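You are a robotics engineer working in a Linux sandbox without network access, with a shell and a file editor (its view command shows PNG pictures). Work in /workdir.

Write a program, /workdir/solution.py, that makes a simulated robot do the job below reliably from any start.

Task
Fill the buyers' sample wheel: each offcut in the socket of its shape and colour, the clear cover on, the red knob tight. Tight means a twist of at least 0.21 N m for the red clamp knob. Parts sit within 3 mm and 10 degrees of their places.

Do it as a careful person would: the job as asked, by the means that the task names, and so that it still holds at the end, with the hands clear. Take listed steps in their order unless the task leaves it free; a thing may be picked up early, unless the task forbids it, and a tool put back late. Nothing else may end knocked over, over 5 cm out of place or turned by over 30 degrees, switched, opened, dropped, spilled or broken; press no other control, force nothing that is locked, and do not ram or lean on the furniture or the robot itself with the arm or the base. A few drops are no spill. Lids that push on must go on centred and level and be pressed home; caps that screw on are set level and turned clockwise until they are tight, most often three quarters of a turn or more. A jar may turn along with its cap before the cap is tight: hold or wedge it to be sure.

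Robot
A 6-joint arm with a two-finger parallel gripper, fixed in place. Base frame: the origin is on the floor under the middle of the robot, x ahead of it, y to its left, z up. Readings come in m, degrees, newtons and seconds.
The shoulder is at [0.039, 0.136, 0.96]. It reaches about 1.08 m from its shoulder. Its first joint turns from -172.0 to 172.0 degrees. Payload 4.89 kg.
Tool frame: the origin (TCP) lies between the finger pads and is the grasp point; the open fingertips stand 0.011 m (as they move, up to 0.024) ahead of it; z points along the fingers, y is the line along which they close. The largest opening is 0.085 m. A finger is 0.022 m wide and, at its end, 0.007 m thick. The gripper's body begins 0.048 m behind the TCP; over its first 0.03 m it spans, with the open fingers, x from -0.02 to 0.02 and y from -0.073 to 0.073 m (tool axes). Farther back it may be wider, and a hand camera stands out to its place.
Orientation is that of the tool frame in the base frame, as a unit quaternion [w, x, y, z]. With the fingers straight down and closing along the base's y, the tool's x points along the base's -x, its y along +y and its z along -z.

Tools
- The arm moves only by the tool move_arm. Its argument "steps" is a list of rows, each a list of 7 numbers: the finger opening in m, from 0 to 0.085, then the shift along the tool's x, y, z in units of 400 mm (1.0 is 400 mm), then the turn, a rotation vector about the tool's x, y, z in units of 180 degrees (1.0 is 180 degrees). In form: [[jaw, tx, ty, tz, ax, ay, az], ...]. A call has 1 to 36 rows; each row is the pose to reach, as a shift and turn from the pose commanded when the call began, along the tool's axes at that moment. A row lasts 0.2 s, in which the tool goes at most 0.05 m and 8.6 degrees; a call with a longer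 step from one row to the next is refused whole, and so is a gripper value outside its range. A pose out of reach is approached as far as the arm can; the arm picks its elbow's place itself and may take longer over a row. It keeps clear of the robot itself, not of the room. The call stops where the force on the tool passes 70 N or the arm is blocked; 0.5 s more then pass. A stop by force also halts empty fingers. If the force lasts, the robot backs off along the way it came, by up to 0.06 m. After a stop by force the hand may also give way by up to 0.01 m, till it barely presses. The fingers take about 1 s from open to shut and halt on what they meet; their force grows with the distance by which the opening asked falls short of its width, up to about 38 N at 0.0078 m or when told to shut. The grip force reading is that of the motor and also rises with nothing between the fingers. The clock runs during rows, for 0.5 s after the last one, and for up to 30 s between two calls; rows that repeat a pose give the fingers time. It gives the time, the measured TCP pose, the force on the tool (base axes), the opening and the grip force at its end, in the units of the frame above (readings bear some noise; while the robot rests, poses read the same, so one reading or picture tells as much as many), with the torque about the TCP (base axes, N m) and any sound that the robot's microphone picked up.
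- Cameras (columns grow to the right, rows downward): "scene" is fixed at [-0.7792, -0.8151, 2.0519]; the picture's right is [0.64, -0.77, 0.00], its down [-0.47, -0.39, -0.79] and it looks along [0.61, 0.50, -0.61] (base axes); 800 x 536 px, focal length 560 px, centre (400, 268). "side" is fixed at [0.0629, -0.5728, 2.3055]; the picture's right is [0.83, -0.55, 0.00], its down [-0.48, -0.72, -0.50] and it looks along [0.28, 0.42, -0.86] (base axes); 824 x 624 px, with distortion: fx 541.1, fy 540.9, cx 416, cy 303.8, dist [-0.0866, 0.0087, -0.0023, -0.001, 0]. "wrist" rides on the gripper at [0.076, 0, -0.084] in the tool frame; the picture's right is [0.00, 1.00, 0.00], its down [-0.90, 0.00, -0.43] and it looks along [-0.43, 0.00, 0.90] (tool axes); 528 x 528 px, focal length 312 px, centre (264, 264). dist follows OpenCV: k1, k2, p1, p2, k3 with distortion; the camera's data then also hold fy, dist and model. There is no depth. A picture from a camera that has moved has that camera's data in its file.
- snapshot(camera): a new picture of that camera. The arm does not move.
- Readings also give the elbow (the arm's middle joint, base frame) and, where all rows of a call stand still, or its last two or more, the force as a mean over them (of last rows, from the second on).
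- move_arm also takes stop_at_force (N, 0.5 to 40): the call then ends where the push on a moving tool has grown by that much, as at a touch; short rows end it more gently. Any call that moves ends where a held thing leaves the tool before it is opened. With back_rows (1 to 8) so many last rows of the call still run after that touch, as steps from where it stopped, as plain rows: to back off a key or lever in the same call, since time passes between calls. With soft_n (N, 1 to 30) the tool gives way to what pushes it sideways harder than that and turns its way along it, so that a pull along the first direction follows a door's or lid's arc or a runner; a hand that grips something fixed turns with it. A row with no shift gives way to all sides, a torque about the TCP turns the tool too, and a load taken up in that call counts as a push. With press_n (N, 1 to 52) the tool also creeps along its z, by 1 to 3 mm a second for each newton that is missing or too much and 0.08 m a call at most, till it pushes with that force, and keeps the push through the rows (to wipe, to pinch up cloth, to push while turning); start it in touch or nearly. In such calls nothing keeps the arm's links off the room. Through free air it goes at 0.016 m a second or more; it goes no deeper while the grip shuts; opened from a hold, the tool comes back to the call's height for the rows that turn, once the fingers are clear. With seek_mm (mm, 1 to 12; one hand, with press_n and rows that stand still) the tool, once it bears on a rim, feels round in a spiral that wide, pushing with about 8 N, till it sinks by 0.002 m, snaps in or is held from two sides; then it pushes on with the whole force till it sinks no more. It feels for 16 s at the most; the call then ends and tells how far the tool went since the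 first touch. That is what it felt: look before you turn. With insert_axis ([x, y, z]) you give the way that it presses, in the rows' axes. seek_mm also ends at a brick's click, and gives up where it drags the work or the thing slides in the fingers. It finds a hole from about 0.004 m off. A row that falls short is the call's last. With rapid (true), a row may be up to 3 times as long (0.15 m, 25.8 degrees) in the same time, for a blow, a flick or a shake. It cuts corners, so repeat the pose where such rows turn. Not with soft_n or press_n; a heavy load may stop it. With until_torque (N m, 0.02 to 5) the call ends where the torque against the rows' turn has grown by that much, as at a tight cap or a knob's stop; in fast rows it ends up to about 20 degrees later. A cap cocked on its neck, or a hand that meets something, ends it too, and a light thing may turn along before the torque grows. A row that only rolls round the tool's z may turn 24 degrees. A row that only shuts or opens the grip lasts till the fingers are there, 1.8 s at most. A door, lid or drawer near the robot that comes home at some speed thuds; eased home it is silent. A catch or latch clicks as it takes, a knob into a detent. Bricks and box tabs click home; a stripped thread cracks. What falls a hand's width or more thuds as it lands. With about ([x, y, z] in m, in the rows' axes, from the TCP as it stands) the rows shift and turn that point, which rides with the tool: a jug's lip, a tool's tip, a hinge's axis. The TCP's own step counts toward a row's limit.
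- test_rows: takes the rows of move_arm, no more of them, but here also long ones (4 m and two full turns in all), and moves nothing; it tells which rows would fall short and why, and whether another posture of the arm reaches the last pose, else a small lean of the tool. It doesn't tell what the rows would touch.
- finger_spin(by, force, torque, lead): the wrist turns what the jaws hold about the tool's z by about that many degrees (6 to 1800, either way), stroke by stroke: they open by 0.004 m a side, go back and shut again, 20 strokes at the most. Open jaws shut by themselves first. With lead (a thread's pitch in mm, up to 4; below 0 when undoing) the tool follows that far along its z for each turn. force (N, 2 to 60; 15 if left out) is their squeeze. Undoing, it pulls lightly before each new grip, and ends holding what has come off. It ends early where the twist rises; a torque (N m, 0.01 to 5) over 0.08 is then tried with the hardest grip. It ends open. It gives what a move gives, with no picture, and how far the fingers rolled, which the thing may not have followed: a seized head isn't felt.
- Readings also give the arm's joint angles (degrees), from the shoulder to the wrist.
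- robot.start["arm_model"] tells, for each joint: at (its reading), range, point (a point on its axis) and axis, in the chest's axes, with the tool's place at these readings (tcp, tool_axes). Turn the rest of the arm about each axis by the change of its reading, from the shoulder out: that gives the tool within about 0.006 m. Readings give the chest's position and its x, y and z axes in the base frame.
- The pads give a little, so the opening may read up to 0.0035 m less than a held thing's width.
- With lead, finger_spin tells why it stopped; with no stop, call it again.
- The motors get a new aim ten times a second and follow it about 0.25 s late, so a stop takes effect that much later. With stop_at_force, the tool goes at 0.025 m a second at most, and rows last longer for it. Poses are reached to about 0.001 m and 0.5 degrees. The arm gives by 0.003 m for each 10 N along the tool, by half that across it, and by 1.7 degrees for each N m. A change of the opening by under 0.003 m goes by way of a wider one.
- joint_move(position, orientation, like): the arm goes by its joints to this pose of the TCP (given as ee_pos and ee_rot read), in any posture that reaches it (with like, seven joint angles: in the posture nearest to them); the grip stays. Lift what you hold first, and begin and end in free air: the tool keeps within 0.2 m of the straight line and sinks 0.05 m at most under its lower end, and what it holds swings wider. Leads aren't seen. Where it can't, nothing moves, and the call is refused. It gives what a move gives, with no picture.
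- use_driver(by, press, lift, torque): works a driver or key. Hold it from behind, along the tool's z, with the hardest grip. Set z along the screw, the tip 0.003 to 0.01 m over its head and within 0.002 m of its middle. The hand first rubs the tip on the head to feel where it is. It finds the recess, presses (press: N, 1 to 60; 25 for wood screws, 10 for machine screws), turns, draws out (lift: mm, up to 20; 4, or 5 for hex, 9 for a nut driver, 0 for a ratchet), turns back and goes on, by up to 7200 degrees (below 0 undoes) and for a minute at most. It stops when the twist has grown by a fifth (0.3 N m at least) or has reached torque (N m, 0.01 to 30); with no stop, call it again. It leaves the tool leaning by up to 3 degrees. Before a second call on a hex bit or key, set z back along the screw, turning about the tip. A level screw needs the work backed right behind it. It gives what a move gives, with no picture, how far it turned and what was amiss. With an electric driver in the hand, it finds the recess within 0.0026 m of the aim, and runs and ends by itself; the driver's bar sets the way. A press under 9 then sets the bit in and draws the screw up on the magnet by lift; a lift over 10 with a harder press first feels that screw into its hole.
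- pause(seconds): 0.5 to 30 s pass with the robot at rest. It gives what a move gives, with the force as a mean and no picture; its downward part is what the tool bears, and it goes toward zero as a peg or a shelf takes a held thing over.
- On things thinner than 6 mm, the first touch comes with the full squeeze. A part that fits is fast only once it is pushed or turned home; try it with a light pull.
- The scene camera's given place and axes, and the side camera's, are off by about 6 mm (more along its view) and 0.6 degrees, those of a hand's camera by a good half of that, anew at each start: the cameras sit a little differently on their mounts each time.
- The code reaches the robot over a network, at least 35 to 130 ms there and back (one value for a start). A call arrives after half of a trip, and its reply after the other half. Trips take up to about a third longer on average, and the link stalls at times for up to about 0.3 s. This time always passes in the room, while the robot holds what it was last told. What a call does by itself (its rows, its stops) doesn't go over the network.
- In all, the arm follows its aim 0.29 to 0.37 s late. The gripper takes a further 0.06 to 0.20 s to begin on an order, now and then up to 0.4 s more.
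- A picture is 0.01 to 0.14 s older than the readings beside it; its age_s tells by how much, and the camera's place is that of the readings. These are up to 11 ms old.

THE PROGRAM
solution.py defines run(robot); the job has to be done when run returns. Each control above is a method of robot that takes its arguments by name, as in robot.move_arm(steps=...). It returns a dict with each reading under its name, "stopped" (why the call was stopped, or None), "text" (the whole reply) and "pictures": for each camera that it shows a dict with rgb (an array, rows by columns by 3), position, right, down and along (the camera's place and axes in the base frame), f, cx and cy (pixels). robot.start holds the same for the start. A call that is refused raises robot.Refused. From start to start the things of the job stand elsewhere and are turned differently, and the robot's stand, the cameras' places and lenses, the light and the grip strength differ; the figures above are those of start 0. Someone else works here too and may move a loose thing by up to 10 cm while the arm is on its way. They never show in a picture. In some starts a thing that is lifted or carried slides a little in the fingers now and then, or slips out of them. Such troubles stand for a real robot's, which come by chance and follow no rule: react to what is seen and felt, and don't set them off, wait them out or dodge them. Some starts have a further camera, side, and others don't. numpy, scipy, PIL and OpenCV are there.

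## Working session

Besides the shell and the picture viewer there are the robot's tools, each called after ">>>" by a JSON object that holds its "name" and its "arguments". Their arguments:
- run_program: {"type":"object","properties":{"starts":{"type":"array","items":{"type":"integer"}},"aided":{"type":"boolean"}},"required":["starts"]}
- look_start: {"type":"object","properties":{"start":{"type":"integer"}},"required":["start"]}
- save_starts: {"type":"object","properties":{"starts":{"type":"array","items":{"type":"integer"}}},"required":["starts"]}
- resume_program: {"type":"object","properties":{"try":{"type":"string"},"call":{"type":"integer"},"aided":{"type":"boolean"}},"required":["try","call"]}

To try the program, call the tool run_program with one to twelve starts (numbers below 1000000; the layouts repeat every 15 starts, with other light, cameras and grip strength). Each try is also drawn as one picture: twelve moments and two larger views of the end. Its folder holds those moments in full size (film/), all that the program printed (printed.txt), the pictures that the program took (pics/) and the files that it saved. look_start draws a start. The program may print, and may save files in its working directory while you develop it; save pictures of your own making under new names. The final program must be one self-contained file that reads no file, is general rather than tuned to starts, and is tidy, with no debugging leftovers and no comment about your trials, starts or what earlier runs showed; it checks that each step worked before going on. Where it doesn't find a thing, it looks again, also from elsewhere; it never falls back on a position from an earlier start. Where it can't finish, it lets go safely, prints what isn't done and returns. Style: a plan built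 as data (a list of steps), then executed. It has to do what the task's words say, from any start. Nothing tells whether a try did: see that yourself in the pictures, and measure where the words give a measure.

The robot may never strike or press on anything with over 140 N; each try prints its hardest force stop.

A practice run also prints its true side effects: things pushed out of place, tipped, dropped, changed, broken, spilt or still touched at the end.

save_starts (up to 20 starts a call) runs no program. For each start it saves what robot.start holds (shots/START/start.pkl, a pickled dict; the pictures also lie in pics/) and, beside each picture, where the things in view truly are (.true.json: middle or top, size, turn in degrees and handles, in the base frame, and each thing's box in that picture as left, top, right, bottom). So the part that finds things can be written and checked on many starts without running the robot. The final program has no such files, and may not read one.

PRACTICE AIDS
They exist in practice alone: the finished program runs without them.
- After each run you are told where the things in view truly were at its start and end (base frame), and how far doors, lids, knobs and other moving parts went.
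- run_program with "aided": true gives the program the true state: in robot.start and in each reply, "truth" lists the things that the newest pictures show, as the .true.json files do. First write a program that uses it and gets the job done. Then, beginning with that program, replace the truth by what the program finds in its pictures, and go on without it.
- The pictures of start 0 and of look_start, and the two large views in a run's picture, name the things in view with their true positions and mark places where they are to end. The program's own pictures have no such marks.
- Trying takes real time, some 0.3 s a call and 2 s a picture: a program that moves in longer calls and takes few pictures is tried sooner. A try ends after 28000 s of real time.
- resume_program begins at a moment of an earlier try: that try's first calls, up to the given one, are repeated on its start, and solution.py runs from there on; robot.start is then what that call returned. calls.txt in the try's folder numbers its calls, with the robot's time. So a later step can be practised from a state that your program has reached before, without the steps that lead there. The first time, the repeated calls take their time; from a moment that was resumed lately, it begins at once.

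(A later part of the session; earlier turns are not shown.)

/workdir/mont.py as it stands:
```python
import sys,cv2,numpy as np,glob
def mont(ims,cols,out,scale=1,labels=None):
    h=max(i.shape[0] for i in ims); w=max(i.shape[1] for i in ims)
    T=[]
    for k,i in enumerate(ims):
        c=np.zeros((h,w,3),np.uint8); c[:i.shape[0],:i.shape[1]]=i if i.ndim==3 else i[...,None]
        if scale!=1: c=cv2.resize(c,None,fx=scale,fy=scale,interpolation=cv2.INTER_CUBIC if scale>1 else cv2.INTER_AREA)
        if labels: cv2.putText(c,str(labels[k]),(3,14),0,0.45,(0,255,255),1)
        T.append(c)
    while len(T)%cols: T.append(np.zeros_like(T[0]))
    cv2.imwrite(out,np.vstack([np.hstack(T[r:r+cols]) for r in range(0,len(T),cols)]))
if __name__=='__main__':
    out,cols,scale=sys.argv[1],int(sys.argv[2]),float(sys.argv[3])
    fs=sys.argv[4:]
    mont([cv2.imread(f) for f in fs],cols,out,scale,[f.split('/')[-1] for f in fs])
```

View /workdir/v/a.png

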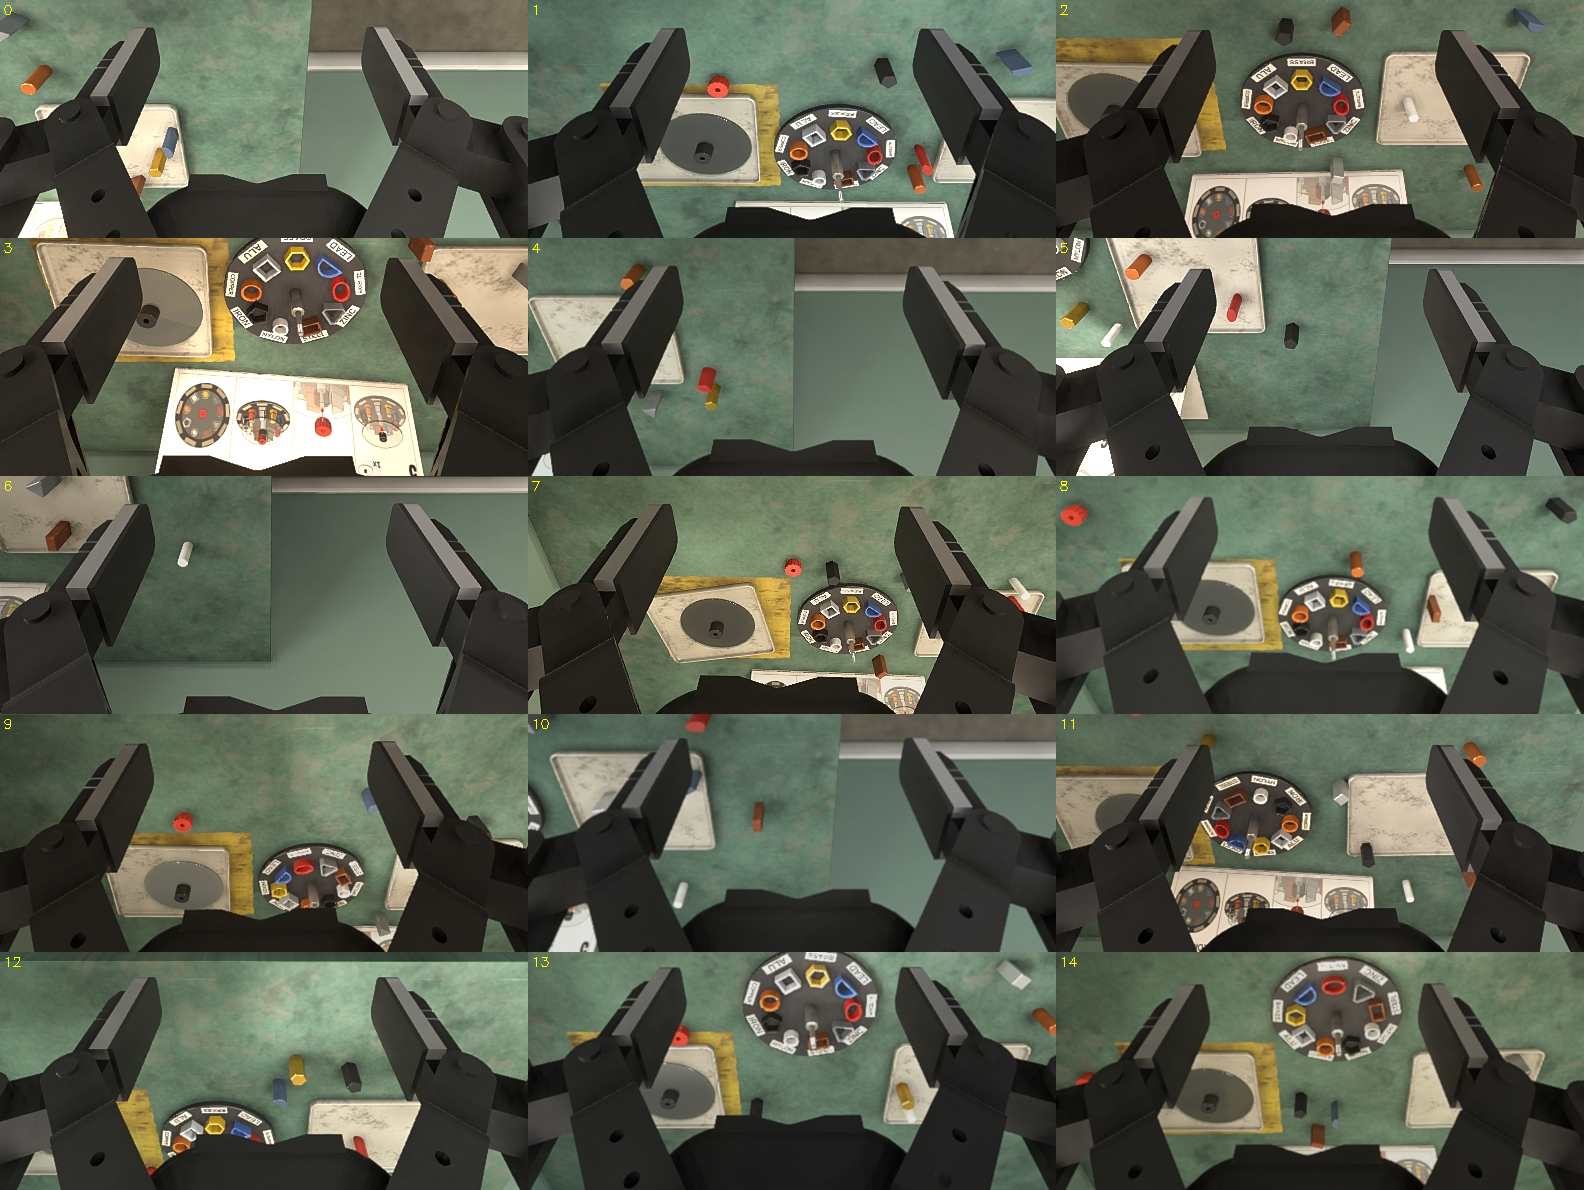

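```bash
mkdir -p /workdir/dev; cd /workdir
cat > dev/kin0.py <<'EOF'
import numpy as np, pickle, time
from scipy.spatial.transform import Rotation as Rot
def quat2R(q): return Rot.from_quat([q[1],q[2],q[3],q[0]]).as_matrix()
DOWN=np.array([[-1.,0,0],[0,1,0],[0,0,-1]])
def Rz(a): return Rot.from_euler('z',a,degrees=True).as_matrix()
def Ry(a): return Rot.from_euler('y',a,degrees=True).as_matrix()
CAM=np.array([0.0765,0,-0.085]); ALONG=np.array([-0.43,0,0.9028])
def ik(p,R):
    w=np.asarray(p)-0.242*R[:,2]-[0.06,0,0.96]
    rho=np.hypot(w[0],w[1]); q1=np.arctan2(w[1],w[0])-np.arcsin(0.134/rho)
    xa=np.array([np.cos(q1),np.sin(q1),0]); ya=np.array([-np.sin(q1),np.cos(q1),0])
    u=np.cross(R[:,2],ya); u/=np.linalg.norm(u)
    w1=w-0.1*u; a,b=w1@xa,w1[2]; d=np.hypot(a,b)
    c=(d*d-0.425**2-0.392**2)/(2*0.425*0.392)
    if c>1: return None
    q3=np.arccos(c); q2=np.arctan2(a,b)-np.arctan2(0.392*np.sin(q3),0.425+0.392*np.cos(q3))
    q4=q2+q3+np.arctan2(u[2],u@xa); q5=np.arccos(-R[:,2]@ya)
    ref=np.cross(u,R[:,2]); q6=np.arctan2(np.cross(ref,R[:,1])@R[:,2],ref@R[:,1])
    return np.degrees([q1,q2,q3,q4,q5,q6])
class Log:
    def __init__(s,robot): s._r=robot; s.log=[('start',{},robot.start,0)]; s.start=robot.start; s.Refused=robot.Refused
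    def __getattr__(s,n):
        def f(**k):
            r=getattr(s._r,n)(**k); s.log.append((n,k,r,time.process_time())); return r
        return f
    def save(s): pickle.dump(s.log,open('log.pkl','wb'))
class Arm:
    def __init__(s,robot):
        s.r=robot; s.take(robot.start); s.jaw=0.085
    def take(s,r):
        s.last=r; s.p=np.array(r['ee_pos']); s.R=quat2R(r['ee_rot']); s.q=np.array(r['joint angles'])[[0,1,3,4,5,6]]; return r
    def show(s,tag):
        r=s.last; extra=[l for l in r['text'].split('\n') if l.split(':')[0] not in('time','ee_pos','ee_rot','ft_force','ft_torque','grip_width','finger_force','joint angles','elbow','chest position','chest axes',"joints allow a turn about the tool's z of")]
        print(tag,r['time'],r['ee_pos'],'F',r['ft_force'],'T',r['ft_torque'],'w',r['grip_width'],r['finger_force'],r['stopped'],extra)
    def go(s,p,R=None,step=0.045,hold=1,quiet=False,**kw):
        p=np.array(p,float); R=s.R if R is None else R
        q=ik(p,R)
        if q is None or q[2]<8: print('UNREACHABLE',p); return None
        rv=Rot.from_matrix(s.R.T@R).as_rotvec()
        if abs(q[5]-s.q[5])>150 and abs(q[5]-s.q[5]-np.degrees(rv[2]))>100:
            s.go((s.p+p)/2,s.R@Rz((q[5]-s.q[5])/2),quiet=True); rv=Rot.from_matrix(s.R.T@R).as_rotvec()
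        d=s.R.T@(p-s.p)
        n=int(max(1,np.ceil(np.linalg.norm(d)/step),np.ceil(np.degrees(np.linalg.norm(rv))/8)))
        rows=[[s.jaw,*(d*k/n/0.4),*(rv*k/n/np.pi)] for k in range(1,n+1)]
        rows+= [rows[-1]]*hold
        s.take(s.r.move_arm(steps=rows,**kw))
        if not quiet: s.show('go err %s mm %.2f deg dq %s'%(np.round((s.p-p)*1e3,1),np.degrees(Rot.from_matrix(s.R.T@R).magnitude()),np.abs(q-s.q).max().round(1)))
        return s.last
    def grip(s,w,n=1):
        s.jaw=w; s.take(s.r.move_arm(steps=[[w,0,0,0,0,0,0]]*n)); s.show('grip')
    def look(s,target,dist,yaw,pitch):
        R=Rz(yaw)@Ry(pitch)@DOWN
        cam=np.array(target)-dist*(R@ALONG)
        return s.go(cam-R@CAM,R)
    def shot(s): return s.r.snapshot(camera='wrist')
EOF
cat > solution.py <<'EOF'
import sys; sys.path.insert(0,'/workdir/dev')
from kin0 import *
def run(robot):
    robot=Log(robot); a=Arm(robot)
    T={t['name']:t for t in robot.start['truth']}
    W=np.array(T['sample wheel']['centre']); W[2]=0.76
    try:
        for yaw,pitch,dist in [(0,20,0.33),(0,25.5,0.24),(0,0,0.22),(-70,20,0.24),(-140,20,0.24),(-190,20,0.24),(-140,20,0.26),(-60,0,0.26),(60,20,0.24),(120,20,0.24)]:
            if a.look(W+Rz(yaw)@[0.03,0,0],dist,yaw,pitch): a.shot()
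        a.go(a.p+[0,0,0.05])
        # close views of the sockets
        for yaw in [120,80,40,0,-40,-80,-120,-160,-200]:
            if a.look(W+Rz(yaw)@[-0.045,0,0],0.15,yaw,20): a.shot()
        a.go(a.p+[0,0,0.12])
        a.look(W,0.3,-100,0)
        a.look(W,0.3,0,0)
        a.look(W+[0.05,0,0.06],0.20,0,-35); a.shot()
        L=[W[0]+0.37,W[1],0.87]
        for dy in (-0.1,0.1):
            a.look(np.array(L)+[0,dy,0.02],0.25,0,-40); a.shot()
        a.look(W,0.3,0,0)
        C=np.array(T['clear cover disc']['centre'])
        a.look(C,0.3,0,0)
        for yaw,pitch,dist in [(0,15,0.22),(0,-10,0.16),(-90,10,0.16)]:
            if a.look(C,dist,yaw,pitch): a.shot()
        a.go(a.p+[0,0,0.08])
        C=np.array(T['red clamp knob']['centre'])
        for yaw,pitch,dist in [(0,25,0.22),(0,25,0.15),(0,-20,0.16),(-90,10,0.16)]:
            if a.look(C,dist,yaw,pitch): a.shot()
        a.go(a.p+[0,0,0.15])
        for n,t in T.items():
            if n.split()[0] in('sample','clear','red','offcut'): continue
            C=np.array(t['centre'])+[0,0,0.02]
            a.look(C,0.26,0,0)
            if a.look(C,0.15,0,0): a.shot()
            a.go(a.p+[0,0,0.08])
    finally: robot.save()
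EOF
```

```text
(no output)
```

>>> {"name": "run_program", "arguments": {"starts": [13], "aided": true}}

```text
start 13: the program ran to its end; ended at 129 s after 95 calls; force stops 0; side effects: none; picture: runs/003_start13/film.png
truly, at the start (base frame, m): sample wheel middle [0.54, -0.337, 0.786], turned -98.0 degrees; brass hexagon middle [0.734, -0.161, 0.764], turned -111.0 degrees; aluminium square middle [0.472, -0.04, 0.76], turned -120.0 degrees; copper round middle [0.561, 0.04, 0.76], turned 39.0 degrees; cast iron pentagon middle [0.783, -0.433, 0.76], turned -51.0 degrees; nylon rod middle [0.773, -0.149, 0.764], turned -158.0 degrees; rusty steel flat middle [0.982, -0.077, 0.76], turned -50.0 degrees; zinc triangle middle [0.539, -0.136, 0.76], turned 41.0 degrees; bakelite oval middle [0.668, -0.027, 0.764], turned -135.0 degrees; lead half round middle [0.641, 0.122, 0.76], turned 140.0 degrees; clear cover disc middle [0.751, -0.595, 0.756], turned -89.0 degrees; red clamp knob middle [0.6, -0.554, 0.749], turned 154.0 degrees
truly, at the end (base frame, m): sample wheel middle [0.54, -0.337, 0.786], turned -98.0 degrees; brass hexagon middle [0.734, -0.161, 0.764], turned -111.0 degrees; aluminium square middle [0.472, -0.04, 0.76], turned -120.0 degrees; copper round middle [0.561, 0.04, 0.76], turned 39.0 degrees; cast iron pentagon middle [0.783, -0.433, 0.76], turned -51.0 degrees; nylon rod middle [0.773, -0.149, 0.764], turned -158.0 degrees; rusty steel flat middle [0.982, -0.077, 0.76], turned -50.0 degrees; zinc triangle middle [0.539, -0.136, 0.76], turned 41.0 degrees; bakelite oval middle [0.668, -0.027, 0.764], turned -135.0 degrees; lead half round middle [0.641, 0.122, 0.76], turned 140.0 degrees; clear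 cover disc middle [0.751, -0.595, 0.756], turned -89.0 degrees; red clamp knob middle [0.6, -0.554, 0.749], turned 154.0 degrees; offcut tray middle [0.73, -0.07, 0.746], turned -90.0 degrees
 deg dq 0.3 97.9 [0.5717, 0.0413, 0.8309] F [-0.4, -0.7, -0.1] T [0.01, -0.05, 0.01] w 0.0853 0.1 None []
go err [ 0.6 -0.3 -1.7] mm 0.11 deg dq 0.4 99.4 [0.5723, 0.041, 0.9092] F [-0.3, -0.1, -0.1] T [0.0, -0.04, 0.03] w 0.0853 0.0 None []
go err [ 1.1 -0.5  1.2] mm 0.28 deg dq 0.2 103.0 [0.7488, -0.4335, 0.9309] F [-0.5, 0.2, -0.5] T [0.03, -0.01, -0.02] w 0.0853 0.0 None []
go err [-1.1  0.5 -0.5] mm 0.43 deg dq 0.2 104.6 [0.7939, -0.4325, 0.8299] F [0.1, -0.4, 0.7] T [-0.01, 0.0, -0.01] w 0.0853 0.0 None []
go err [0.1 0.1 0.1] mm 0.16 deg dq 0.3 106.1 [0.794, -0.4324, 0.91] F [-0.6, -0.7, 0.0] T [0.01, 0.01, -0.02] w 0.0853 0.0 None []
go err [-1.8  0.   1.5] mm 0.32 deg dq 0.3 108.5 [0.7359, -0.149, 0.9352] F [-0.1, -0.7, 0.4] T [0.01, -0.02, 0.02] w 0.0853 0.2 None []
go err [1.5 0.4 1. ] mm 0.43 deg dq 0.4 110.0 [0.7865, -0.1486, 0.8354] F [-0.6, 0.3, -0.7] T [-0.01, 0.05, 0.01] w 0.0853 0.1 None []
go err [ 0.6 -1.4  0.3] mm 0.16 deg dq 0.2 111.5 [0.7871, -0.15, 0.9157] F [-0.5, 0.0, 0.6] T [0.04, 0.0, 0.03] w 0.0853 0.1 None []
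go err [-0.6  0.2 -1.1] mm 0.40 deg dq 1.7 113.3 [0.9461, -0.0768, 0.9286] F [-0.1, -0.4, -0.1] T [-0.02, 0.0, -0.04] w 0.0853 0.1 None []
UNREACHABLE [ 0.994   -0.077    0.83042]
UNREACHABLE [ 0.9461 -0.0768  1.0086]
go err [0.1 1.4 3.4] mm 0.43 deg dq 0.8 116.3 [0.5038, -0.1346, 0.9331] F [-0.5, 0.5, 0.4] T [0.03, 0.01, -0.02] w 0.0853 0.0 None []
go err [ 0.1  0.2 -1.7] mm 0.38 deg dq 0.3 117.9 [0.5511, -0.1358, 0.8287] F [-0.2, 0.6, 0.4] T [0.02, -0.01, 0.02] w 0.0853 0.0 None []
go err [0.3 0.6 0.8] mm 0.16 deg dq 0.4 119.4 [0.5514, -0.1352, 0.9095] F [-0.5, -0.7, 0.1] T [0.03, 0.01, -0.03] w 0.0853 0.0 None []
go err [-1.2  1.5 -0.3] mm 0.23 deg dq 0.2 121.2 [0.6315, -0.0255, 0.9334] F [0.1, -0.3, -0.8] T [-0.01, -0.01, -0.02] w 0.0853 0.1 None []
go err [ 1.8 -1.1 -0.7] mm 0.26 deg dq 0.2 122.8 [0.6818, -0.0281, 0.8337] F [-0.9, -0.6, -1.4] T [0.02, 0.0, 0.03] w 0.0853 0.1 None []
go err [-0.7  0.2 -0.9] mm 0.00 deg dq 0.3 124.2 [0.6811, -0.0279, 0.9128] F [0.0, -1.0, -0.2] T [0.04, -0.01, -0.02] w 0.0853 0.0 None []
go err [-0.7  1.   0.5] mm 0.26 deg dq 0.2 126.0 [0.605, 0.123, 0.9302] F [-0.1, -0.2, 0.0] T [-0.02, 0.04, 0.0] w 0.0853 0.0 None []
go err [ 1.  -1.4  0.2] mm 0.11 deg dq 0.1 127.6 [0.654, 0.1206, 0.8306] F [0.2, -0.1, -0.3] T [-0.01, 0.03, 0.02] w 0.0853 0.2 None []
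go err [-0.9  0.6  0.9] mm 0.11 deg dq 0.1 129.1 [0.6531, 0.1212, 0.9115] F [0.0, 0.1, -0.5] T [-0.01, 0.02, 0.02] w 0.0853 0.0 None []
```

```bash
cd /workdir; ls runs/003_start13/pics | grep png | tr '\n' ' '; python3 mont.py v/a.png 3 1.15 $(ls runs/003_start13/pics/*wrist.png | sed -n '2,4p;11,13p;20,22p')
```

```text
000_scene.png 000_side.png 000_wrist.png 002_wrist.png 004_wrist.png 007_wrist.png 009_wrist.png 012_wrist.png 014_wrist.png 016_wrist.png 019_wrist.png 022_wrist.png 024_wrist.png 028_wrist.png 030_wrist.png 032_wrist.png 035_wrist.png 037_wrist.png 039_wrist.png 042_wrist.png 044_wrist.png 046_wrist.png 053_wrist.png 055_wrist.png 058_wrist.png 063_wrist.png 067_wrist.png 069_wrist.png 071_wrist.png 074_wrist.png 079_wrist.png 084_wrist.png 089_wrist.png 094_wrist.png 098_wrist.png 105_wrist.png 110_wrist.png 114_wrist.png 
```

View /workdir/v/a.png

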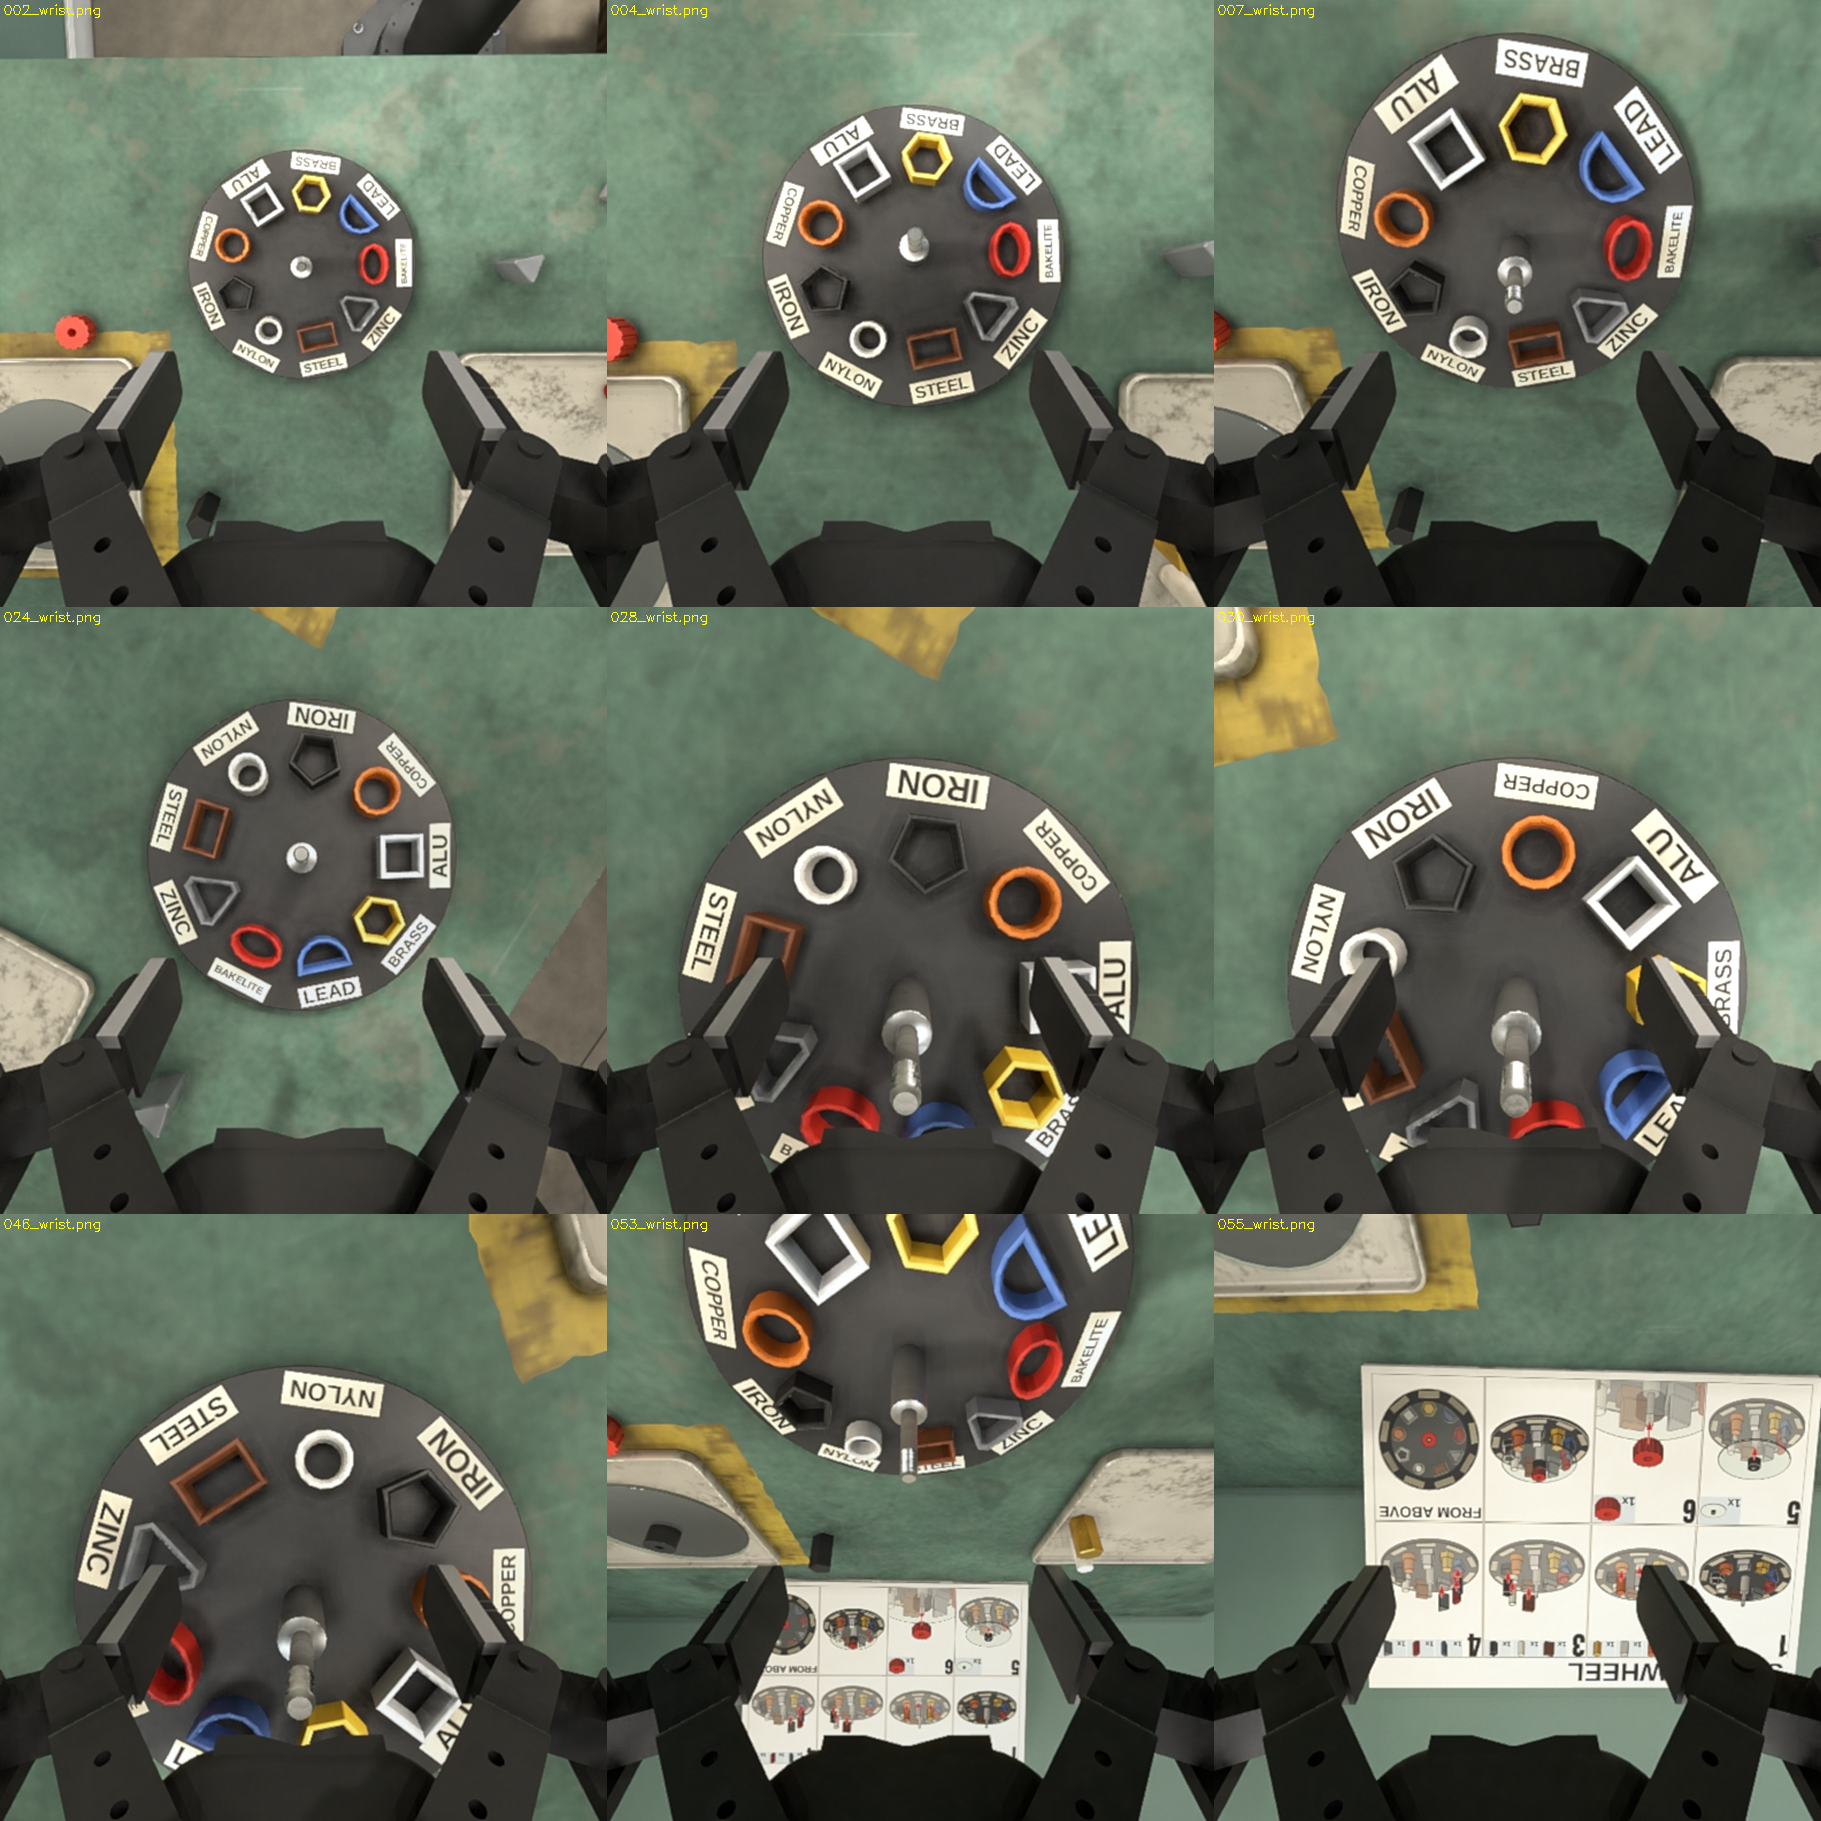

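```bash
cd /workdir; python3 -c "
import cv2,glob
from mont import mont
fs=sorted(glob.glob('runs/003_start13/pics/*wrist.png'))[-15:]
ims=[cv2.imread(f)[150:380,130:400] for f in fs]
ims[0]=cv2.imread(fs[0])[:, :]
ims[0]=cv2.resize(cv2.imread(fs[0])[20:480,0:528],(270,230),interpolation=cv2.INTER_AREA)
ims.append(cv2.rotate(cv2.imread('runs/003_start13/pics/058_wrist.png'),cv2.ROTATE_180)[100:330,130:400])
mont(ims,4,'v/a.png',1.7,[f[-13:-10] for f in fs]+['card'])
"; python3 -c "
import pickle,numpy as np,sys
sys.path.insert(0,'dev')
from kin0 import *
np.set_printoptions(precision=2,suppress=True,linewidth=200)
L=pickle.load(open('runs/003_start13/log.pkl','rb'))
D=[]
for n,k,r,t in L:
    if 'ee_pos' in r: last=r
    if n=='snapshot':
        w=r['pictures']['wrist'];R=quat2R(last['ee_rot']);p=np.array(last['ee_pos'])
        Rc=np.c_[w['right'],w['down'],w['along']]
        D.append([*(R.T@(w['position']-p)*1e3),*Rot.from_matrix(R.T@Rc).as_rotvec(degrees=True)])
D=np.array(D);print(D.mean(0),D.std(0));print(D[:8])
"
```

```text
[ 76.97   0.08 -85.8  -19.93 -20.02  88.42] [0.32 0.32 0.14 0.1  0.08 0.06]
[[ 77.14   0.06 -85.99 -19.9  -20.01  88.43]
 [ 77.28   0.43 -85.65 -19.98 -20.07  88.46]
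 [ 76.99  -0.05 -85.86 -19.78 -20.01  88.41]
 [ 76.76  -0.27 -85.69 -19.95 -20.05  88.49]
 [ 76.47  -0.19 -85.92 -20.08 -20.05  88.42]
 [ 76.55  -0.05 -85.72 -20.16 -19.98  88.42]
 [ 76.81  -0.57 -85.94 -20.13 -20.09  88.36]
 [ 77.05  -0.22 -85.96 -19.91 -20.08  88.38]]
```

View /workdir/v/a.png

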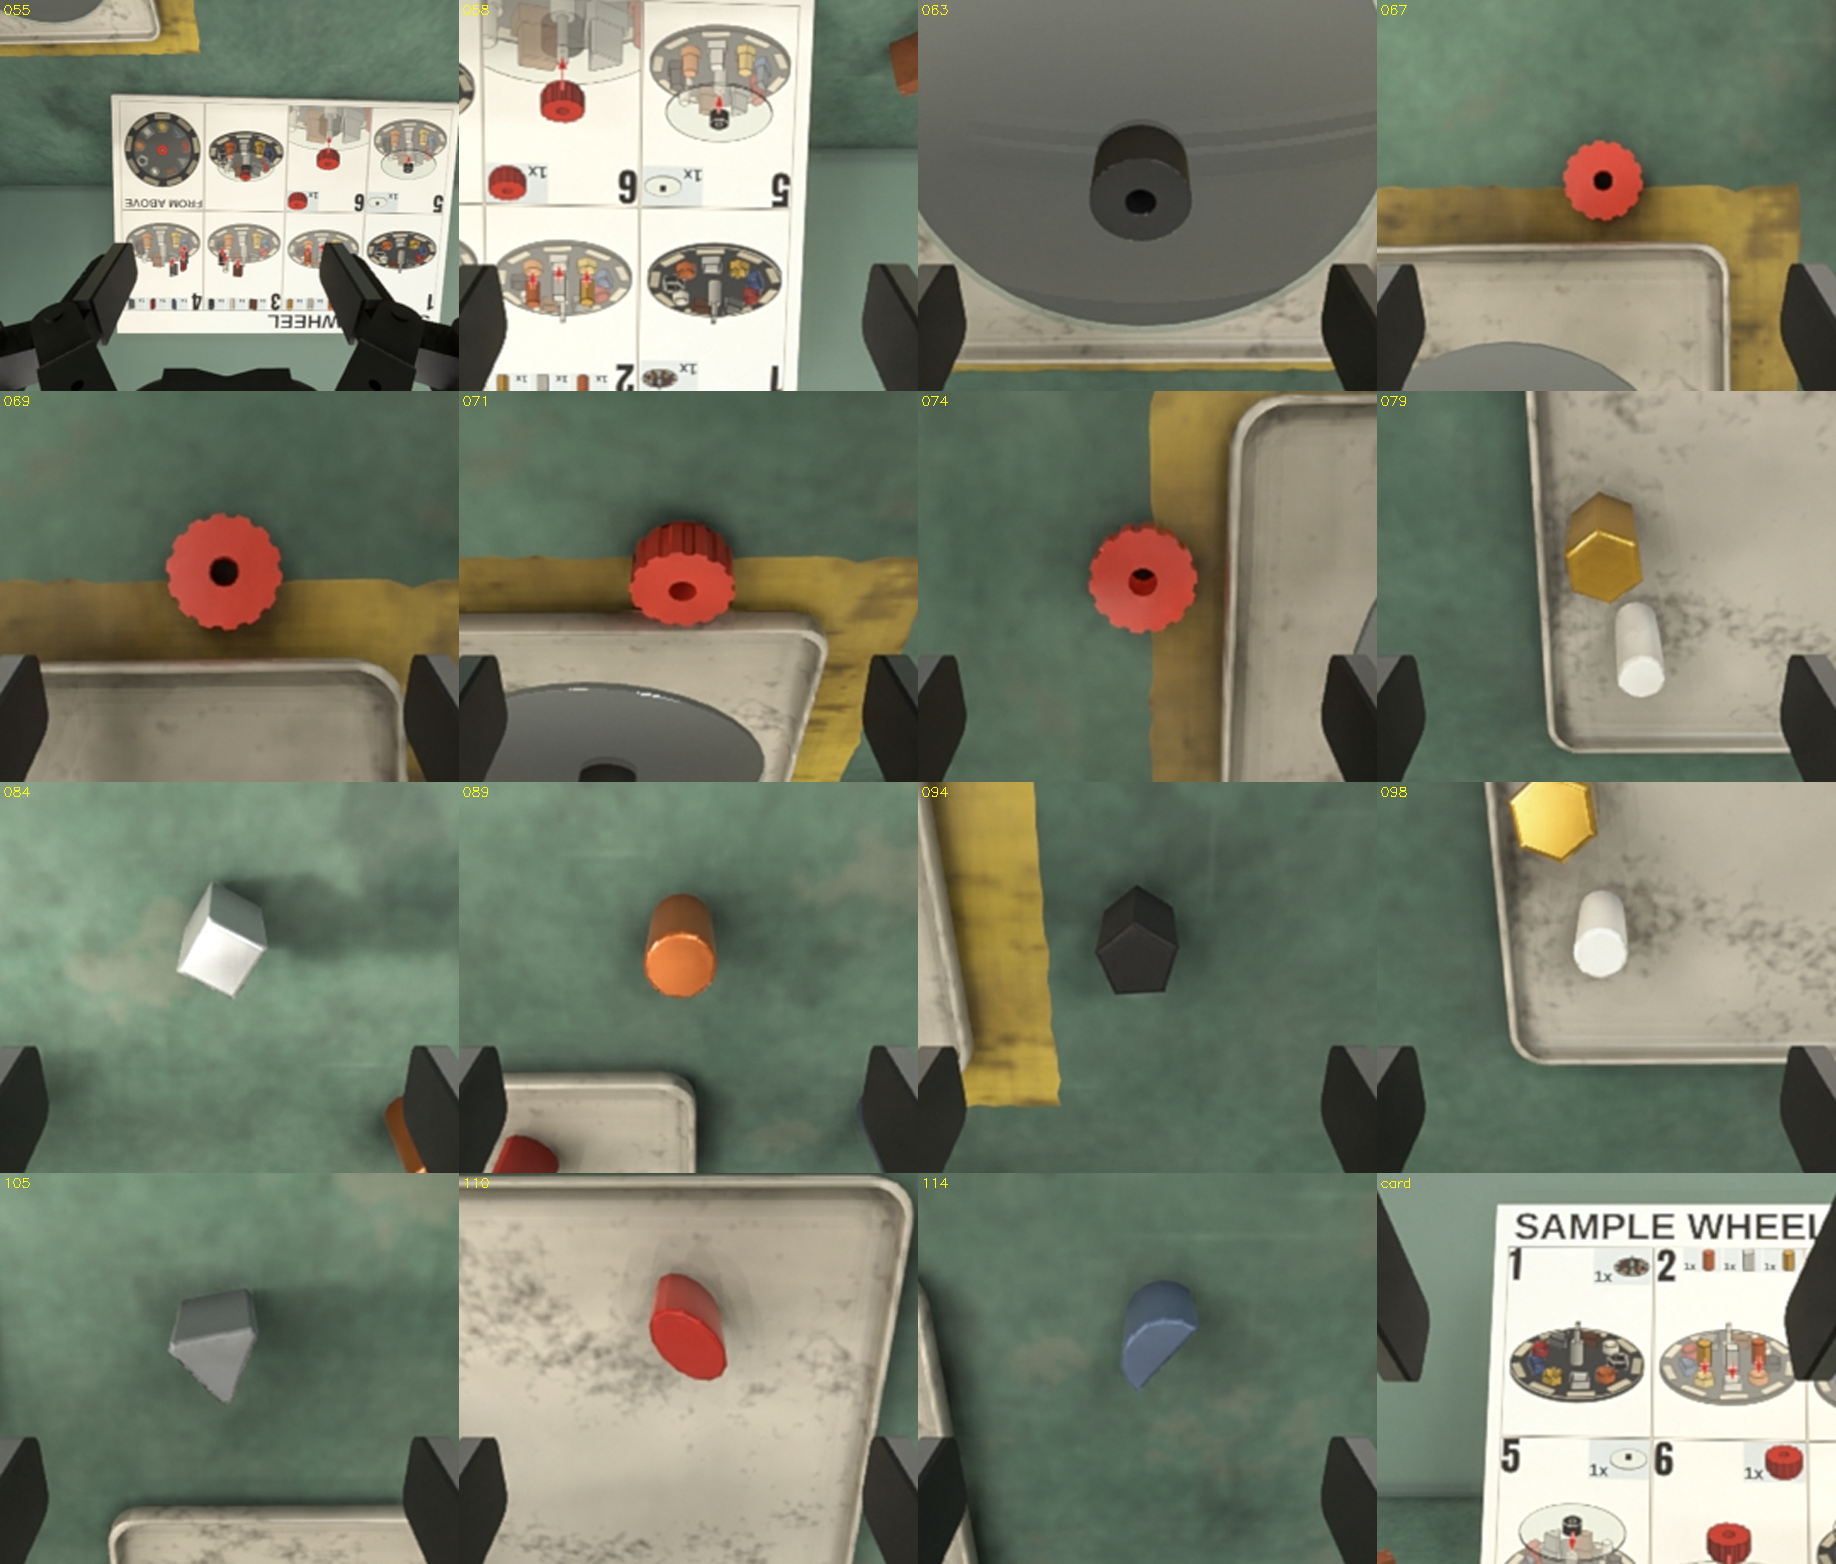

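```bash
cd /workdir; cat > dev/ba.py <<'EOF'
import pickle,numpy as np,sys,cv2
sys.path.insert(0,'/workdir/dev'); sys.path.insert(0,'/workdir')
from kin0 import *
from scipy.optimize import least_squares
np.set_printoptions(precision=3,suppress=True,linewidth=200)
def load(run):
    L=pickle.load(open(run+'/log.pkl','rb')); V=[]
    for n,k,r,t in L:
        if 'ee_pos' in r: last=r
        if n=='snapshot' and 'wrist' in r['pictures']:
            w=r['pictures']['wrist']; Rc=np.c_[w['right'],w['down'],w['along']]
            u,_,vt=np.linalg.svd(Rc)
            V.append(dict(rgb=w['rgb'],p=np.array(w['position']),R=u@vt,f=w['f'],tp=np.array(last['ee_pos']),tR=quat2R(last['ee_rot']),truth=r.get('truth'),w=last['grip_width']))
    return V
def cam(v,x): return v['p']+v['R']@x[:3]*1e-3, v['R']@Rot.from_rotvec(x[3:6],degrees=True).as_matrix()
def back(v,x,uv,z,df=0):
    p,R=cam(v,x); d=np.c_[(uv-263.5)/(v['f']+df),np.ones(len(uv))]@R.T
    return p+d*((z-p[2])/d[:,2])[:,None]
def proj(v,x,P,df=0):
    p,R=cam(v,x); c=(P-p)@R
    return c[...,:2]/c[...,2:]*(v['f']+df)+263.5
def ortho(v,x,c,yaw,z,half,res,df=0):
    n=int(round(2*half/res)); g=(np.arange(n)-(n-1)/2)*res
    X,Y=np.meshgrid(g,-g); P=np.stack([X,Y,0*X],-1)@Rz(yaw).T+[c[0],c[1],z]
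    uv=proj(v,x,P,df).astype(np.float32)
    return cv2.remap(v['rgb'],uv[...,0],uv[...,1],cv2.INTER_CUBIC)
if __name__=='__main__':
    V=load('runs/003_start13')[:19]; W=np.array([0.54,-0.337])
    x=np.zeros(6); zl=0.748; res=0.0004;half=0.13
    for it in range(4):
        O=[cv2.cvtColor(ortho(v,x,W,0,zl,half,res),cv2.COLOR_RGB2GRAY) for v in V]
        n=O[0].shape[0]
        if it==0:
            # label centres from a whole view
            m=(O[1]>170).astype(np.uint8); m=cv2.morphologyEx(m,cv2.MORPH_CLOSE,np.ones((9,9)))
            k,lab,st,ce=cv2.connectedComponentsWithStats(m)
            ce=[c for c,s in zip(ce,st) if s[4]>2500 and 0.085<np.hypot(*(c-n/2))*res<0.11]; print(len(ce))
        obs=[]
        for j,c in enumerate(ce):
            cx,cy=int(c[0]),int(c[1]); r=40
            T=O[1][cy-r:cy+r+1,cx-r:cx+r+1]
            yy,xx=np.mgrid[-r:r+1,-r:r+1]; d=(c-n/2)/np.linalg.norm(c-n/2)
            M=((np.abs(xx*d[0]+yy*d[1])<19)&(np.abs(xx*d[1]-yy*d[0])<50)).astype(np.uint8)
            for i,o in enumerate(O):
                s=30; oo=np.pad(o,60)[60+cy-r-s:60+cy+r+s+1,60+cx-r-s:60+cx+r+s+1]
                S=np.nan_to_num(cv2.matchTemplate(oo,T,cv2.TM_CCOEFF_NORMED,mask=M),posinf=0,neginf=0); _,mx,_,(a,b)=cv2.minMaxLoc(S)
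                if mx>0.9 and 0<a<2*s and 0<b<2*s:
                    da=(S[b,a-1]-S[b,a+1])/2/(S[b,a-1]+S[b,a+1]-2*mx); db=(S[b-1,a]-S[b+1,a])/2/(S[b-1,a]+S[b+1,a]-2*mx)
                    P=np.array([W[0]+(cx+a+da-s-(n-1)/2)*res,W[1]-(cy+b+db-s-(n-1)/2)*res,zl])
                    obs.append((i,j,proj(V[i],x,P)))
        P0=np.array([[W[0]+(c[0]-n/2)*res,W[1]-(c[1]-n/2)*res] for c in ce])
        def f(y,free=False):
            P=np.c_[y[8:].reshape(-1,2),np.full(len(ce),y[6])]
            return np.r_[np.concatenate([proj(V[i],y[:6],P[j],y[7])-uv for i,j,uv in obs]),y[7]*(0.001 if free else 100)]
        s=least_squares(f,np.r_[x,zl,0,P0.ravel()],loss='soft_l1',f_scale=0.3,x_scale='jac'); x=s.x[:6]; zl=s.x[6]
        print(len(obs),x,'z %.5f'%zl,s.fun.std(),s.x[8:].reshape(-1,2).mean(0)*1e3)
    r=s.fun[:-1].reshape(-1,2); I=np.array([o[0] for o in obs])
    for i in range(len(V)): print(i,(I==i).sum(),r[I==i].mean(0),r[I==i].std(0))
    s2=least_squares(f,s.x,args=(True,),loss='soft_l1',f_scale=0.3,x_scale='jac'); print(s2.x[:8],s2.fun.std())
    pickle.dump((x,zl),open('dev/cal13.pkl','wb'))
EOF
python3 dev/ba.py
```

```text
8
95 [ 0.919  3.606 -3.663 -0.045 -0.11   0.026] z 0.75172 0.168022102462873 [ 552.605 -336.735]
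97 [ 0.921  3.631 -3.627 -0.039 -0.112  0.037] z 0.75173 0.16964978941035425 [ 548.789 -337.143]
97 [ 0.922  3.633 -3.625 -0.039 -0.112  0.037] z 0.75173 0.17008355652199192 [ 548.788 -337.142]
97 [ 0.922  3.633 -3.625 -0.039 -0.112  0.037] z 0.75173 0.17005916593846382 [ 548.788 -337.142]
0 6 [0.272 0.043] [0.028 0.039]
1 8 [-0.114  0.05 ] [0.048 0.041]
2 6 [0.287 0.003] [0.068 0.048]
3 7 [0.084 0.027] [0.03  0.035]
4 7 [-0.132 -0.211] [0.025 0.032]
5 7 [-0.099 -0.029] [0.076 0.054]
6 7 [ 0.061 -0.064] [0.07  0.043]
7 6 [ 0.028 -0.003] [0.028 0.103]
8 7 [0.042 0.007] [0.049 0.063]
9 7 [-0.349  0.147] [0.025 0.053]
10 4 [ 0.01  -0.152] [0.053 0.06 ]
11 3 [-0.044 -0.197] [0.085 0.116]
12 3 [-0.114 -0.214] [0.024 0.064]
13 2 [ 0.018 -0.406] [0.056 0.047]
14 2 [-0.301  0.008] [0.07  0.008]
15 3 [-0.233  0.056] [0.015 0.035]
16 4 [0.169 0.028] [0.026 0.082]
17 4 [0.246 0.357] [0.078 0.08 ]
18 4 [0.044 0.275] [0.144 0.087]
[ 0.922  3.627 -3.619 -0.04  -0.112  0.037  0.752 -0.02 ] 0.1700445809986913
```

```bash
cd /workdir; cat > dev/t1.py <<'EOF'
from ba import *
from mont import mont
V=load('runs/003_start13')[:19]; x,zl=pickle.load(open('dev/cal13.pkl','rb'))
W=np.array([0.54,-0.337])
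idx=[1,3,4,5,6,8,9]
im=np.median([ortho(V[i],x,W,-98,0.765,0.115,0.00016) for i in idx],0).astype(np.uint8)
for k in range(-110,111,10):
    c=int(round(k*1e-3/0.00016+(im.shape[0]-1)/2))
    cv2.line(im,(c,0),(c,12),(255,0,255),1); cv2.putText(im,str(k),(c-10,25),0,0.4,(255,255,0))
    cv2.line(im,(0,c),(12,c),(255,0,255),1); cv2.putText(im,str(-k),(14,c+4),0,0.4,(255,255,0))
cv2.imwrite('v/a.png',im[...,::-1])
for z in np.arange(0.758,0.772,0.001):
    O=np.array([ortho(V[i],x,W,-98,z,0.085,0.0005) for i in idx]).astype(float)
    m=np.median(O,0); sat=m.max(-1)-m.min(-1)
    g=cv2.Laplacian(cv2.GaussianBlur(O.mean(0),(0,0),1),-1)
    print('%.3f'%z,(g**2).sum(-1)[sat>60].mean())
EOF
python3 dev/t1.py
```

```text
0.758 154.28306227576823
0.759 161.9172125039696
0.760 170.216414618425
0.761 177.24441408785978
0.762 184.73829673262986
0.763 189.06334271088787
0.764 193.48144927307575
0.765 197.67122335861794
0.766 197.17216836269967
0.767 197.06813308427414
0.768 193.4042055017809
0.769 189.99916068005376
0.770 185.2811581382887
0.771 178.13327127308003
0.772 172.6696459068342
```

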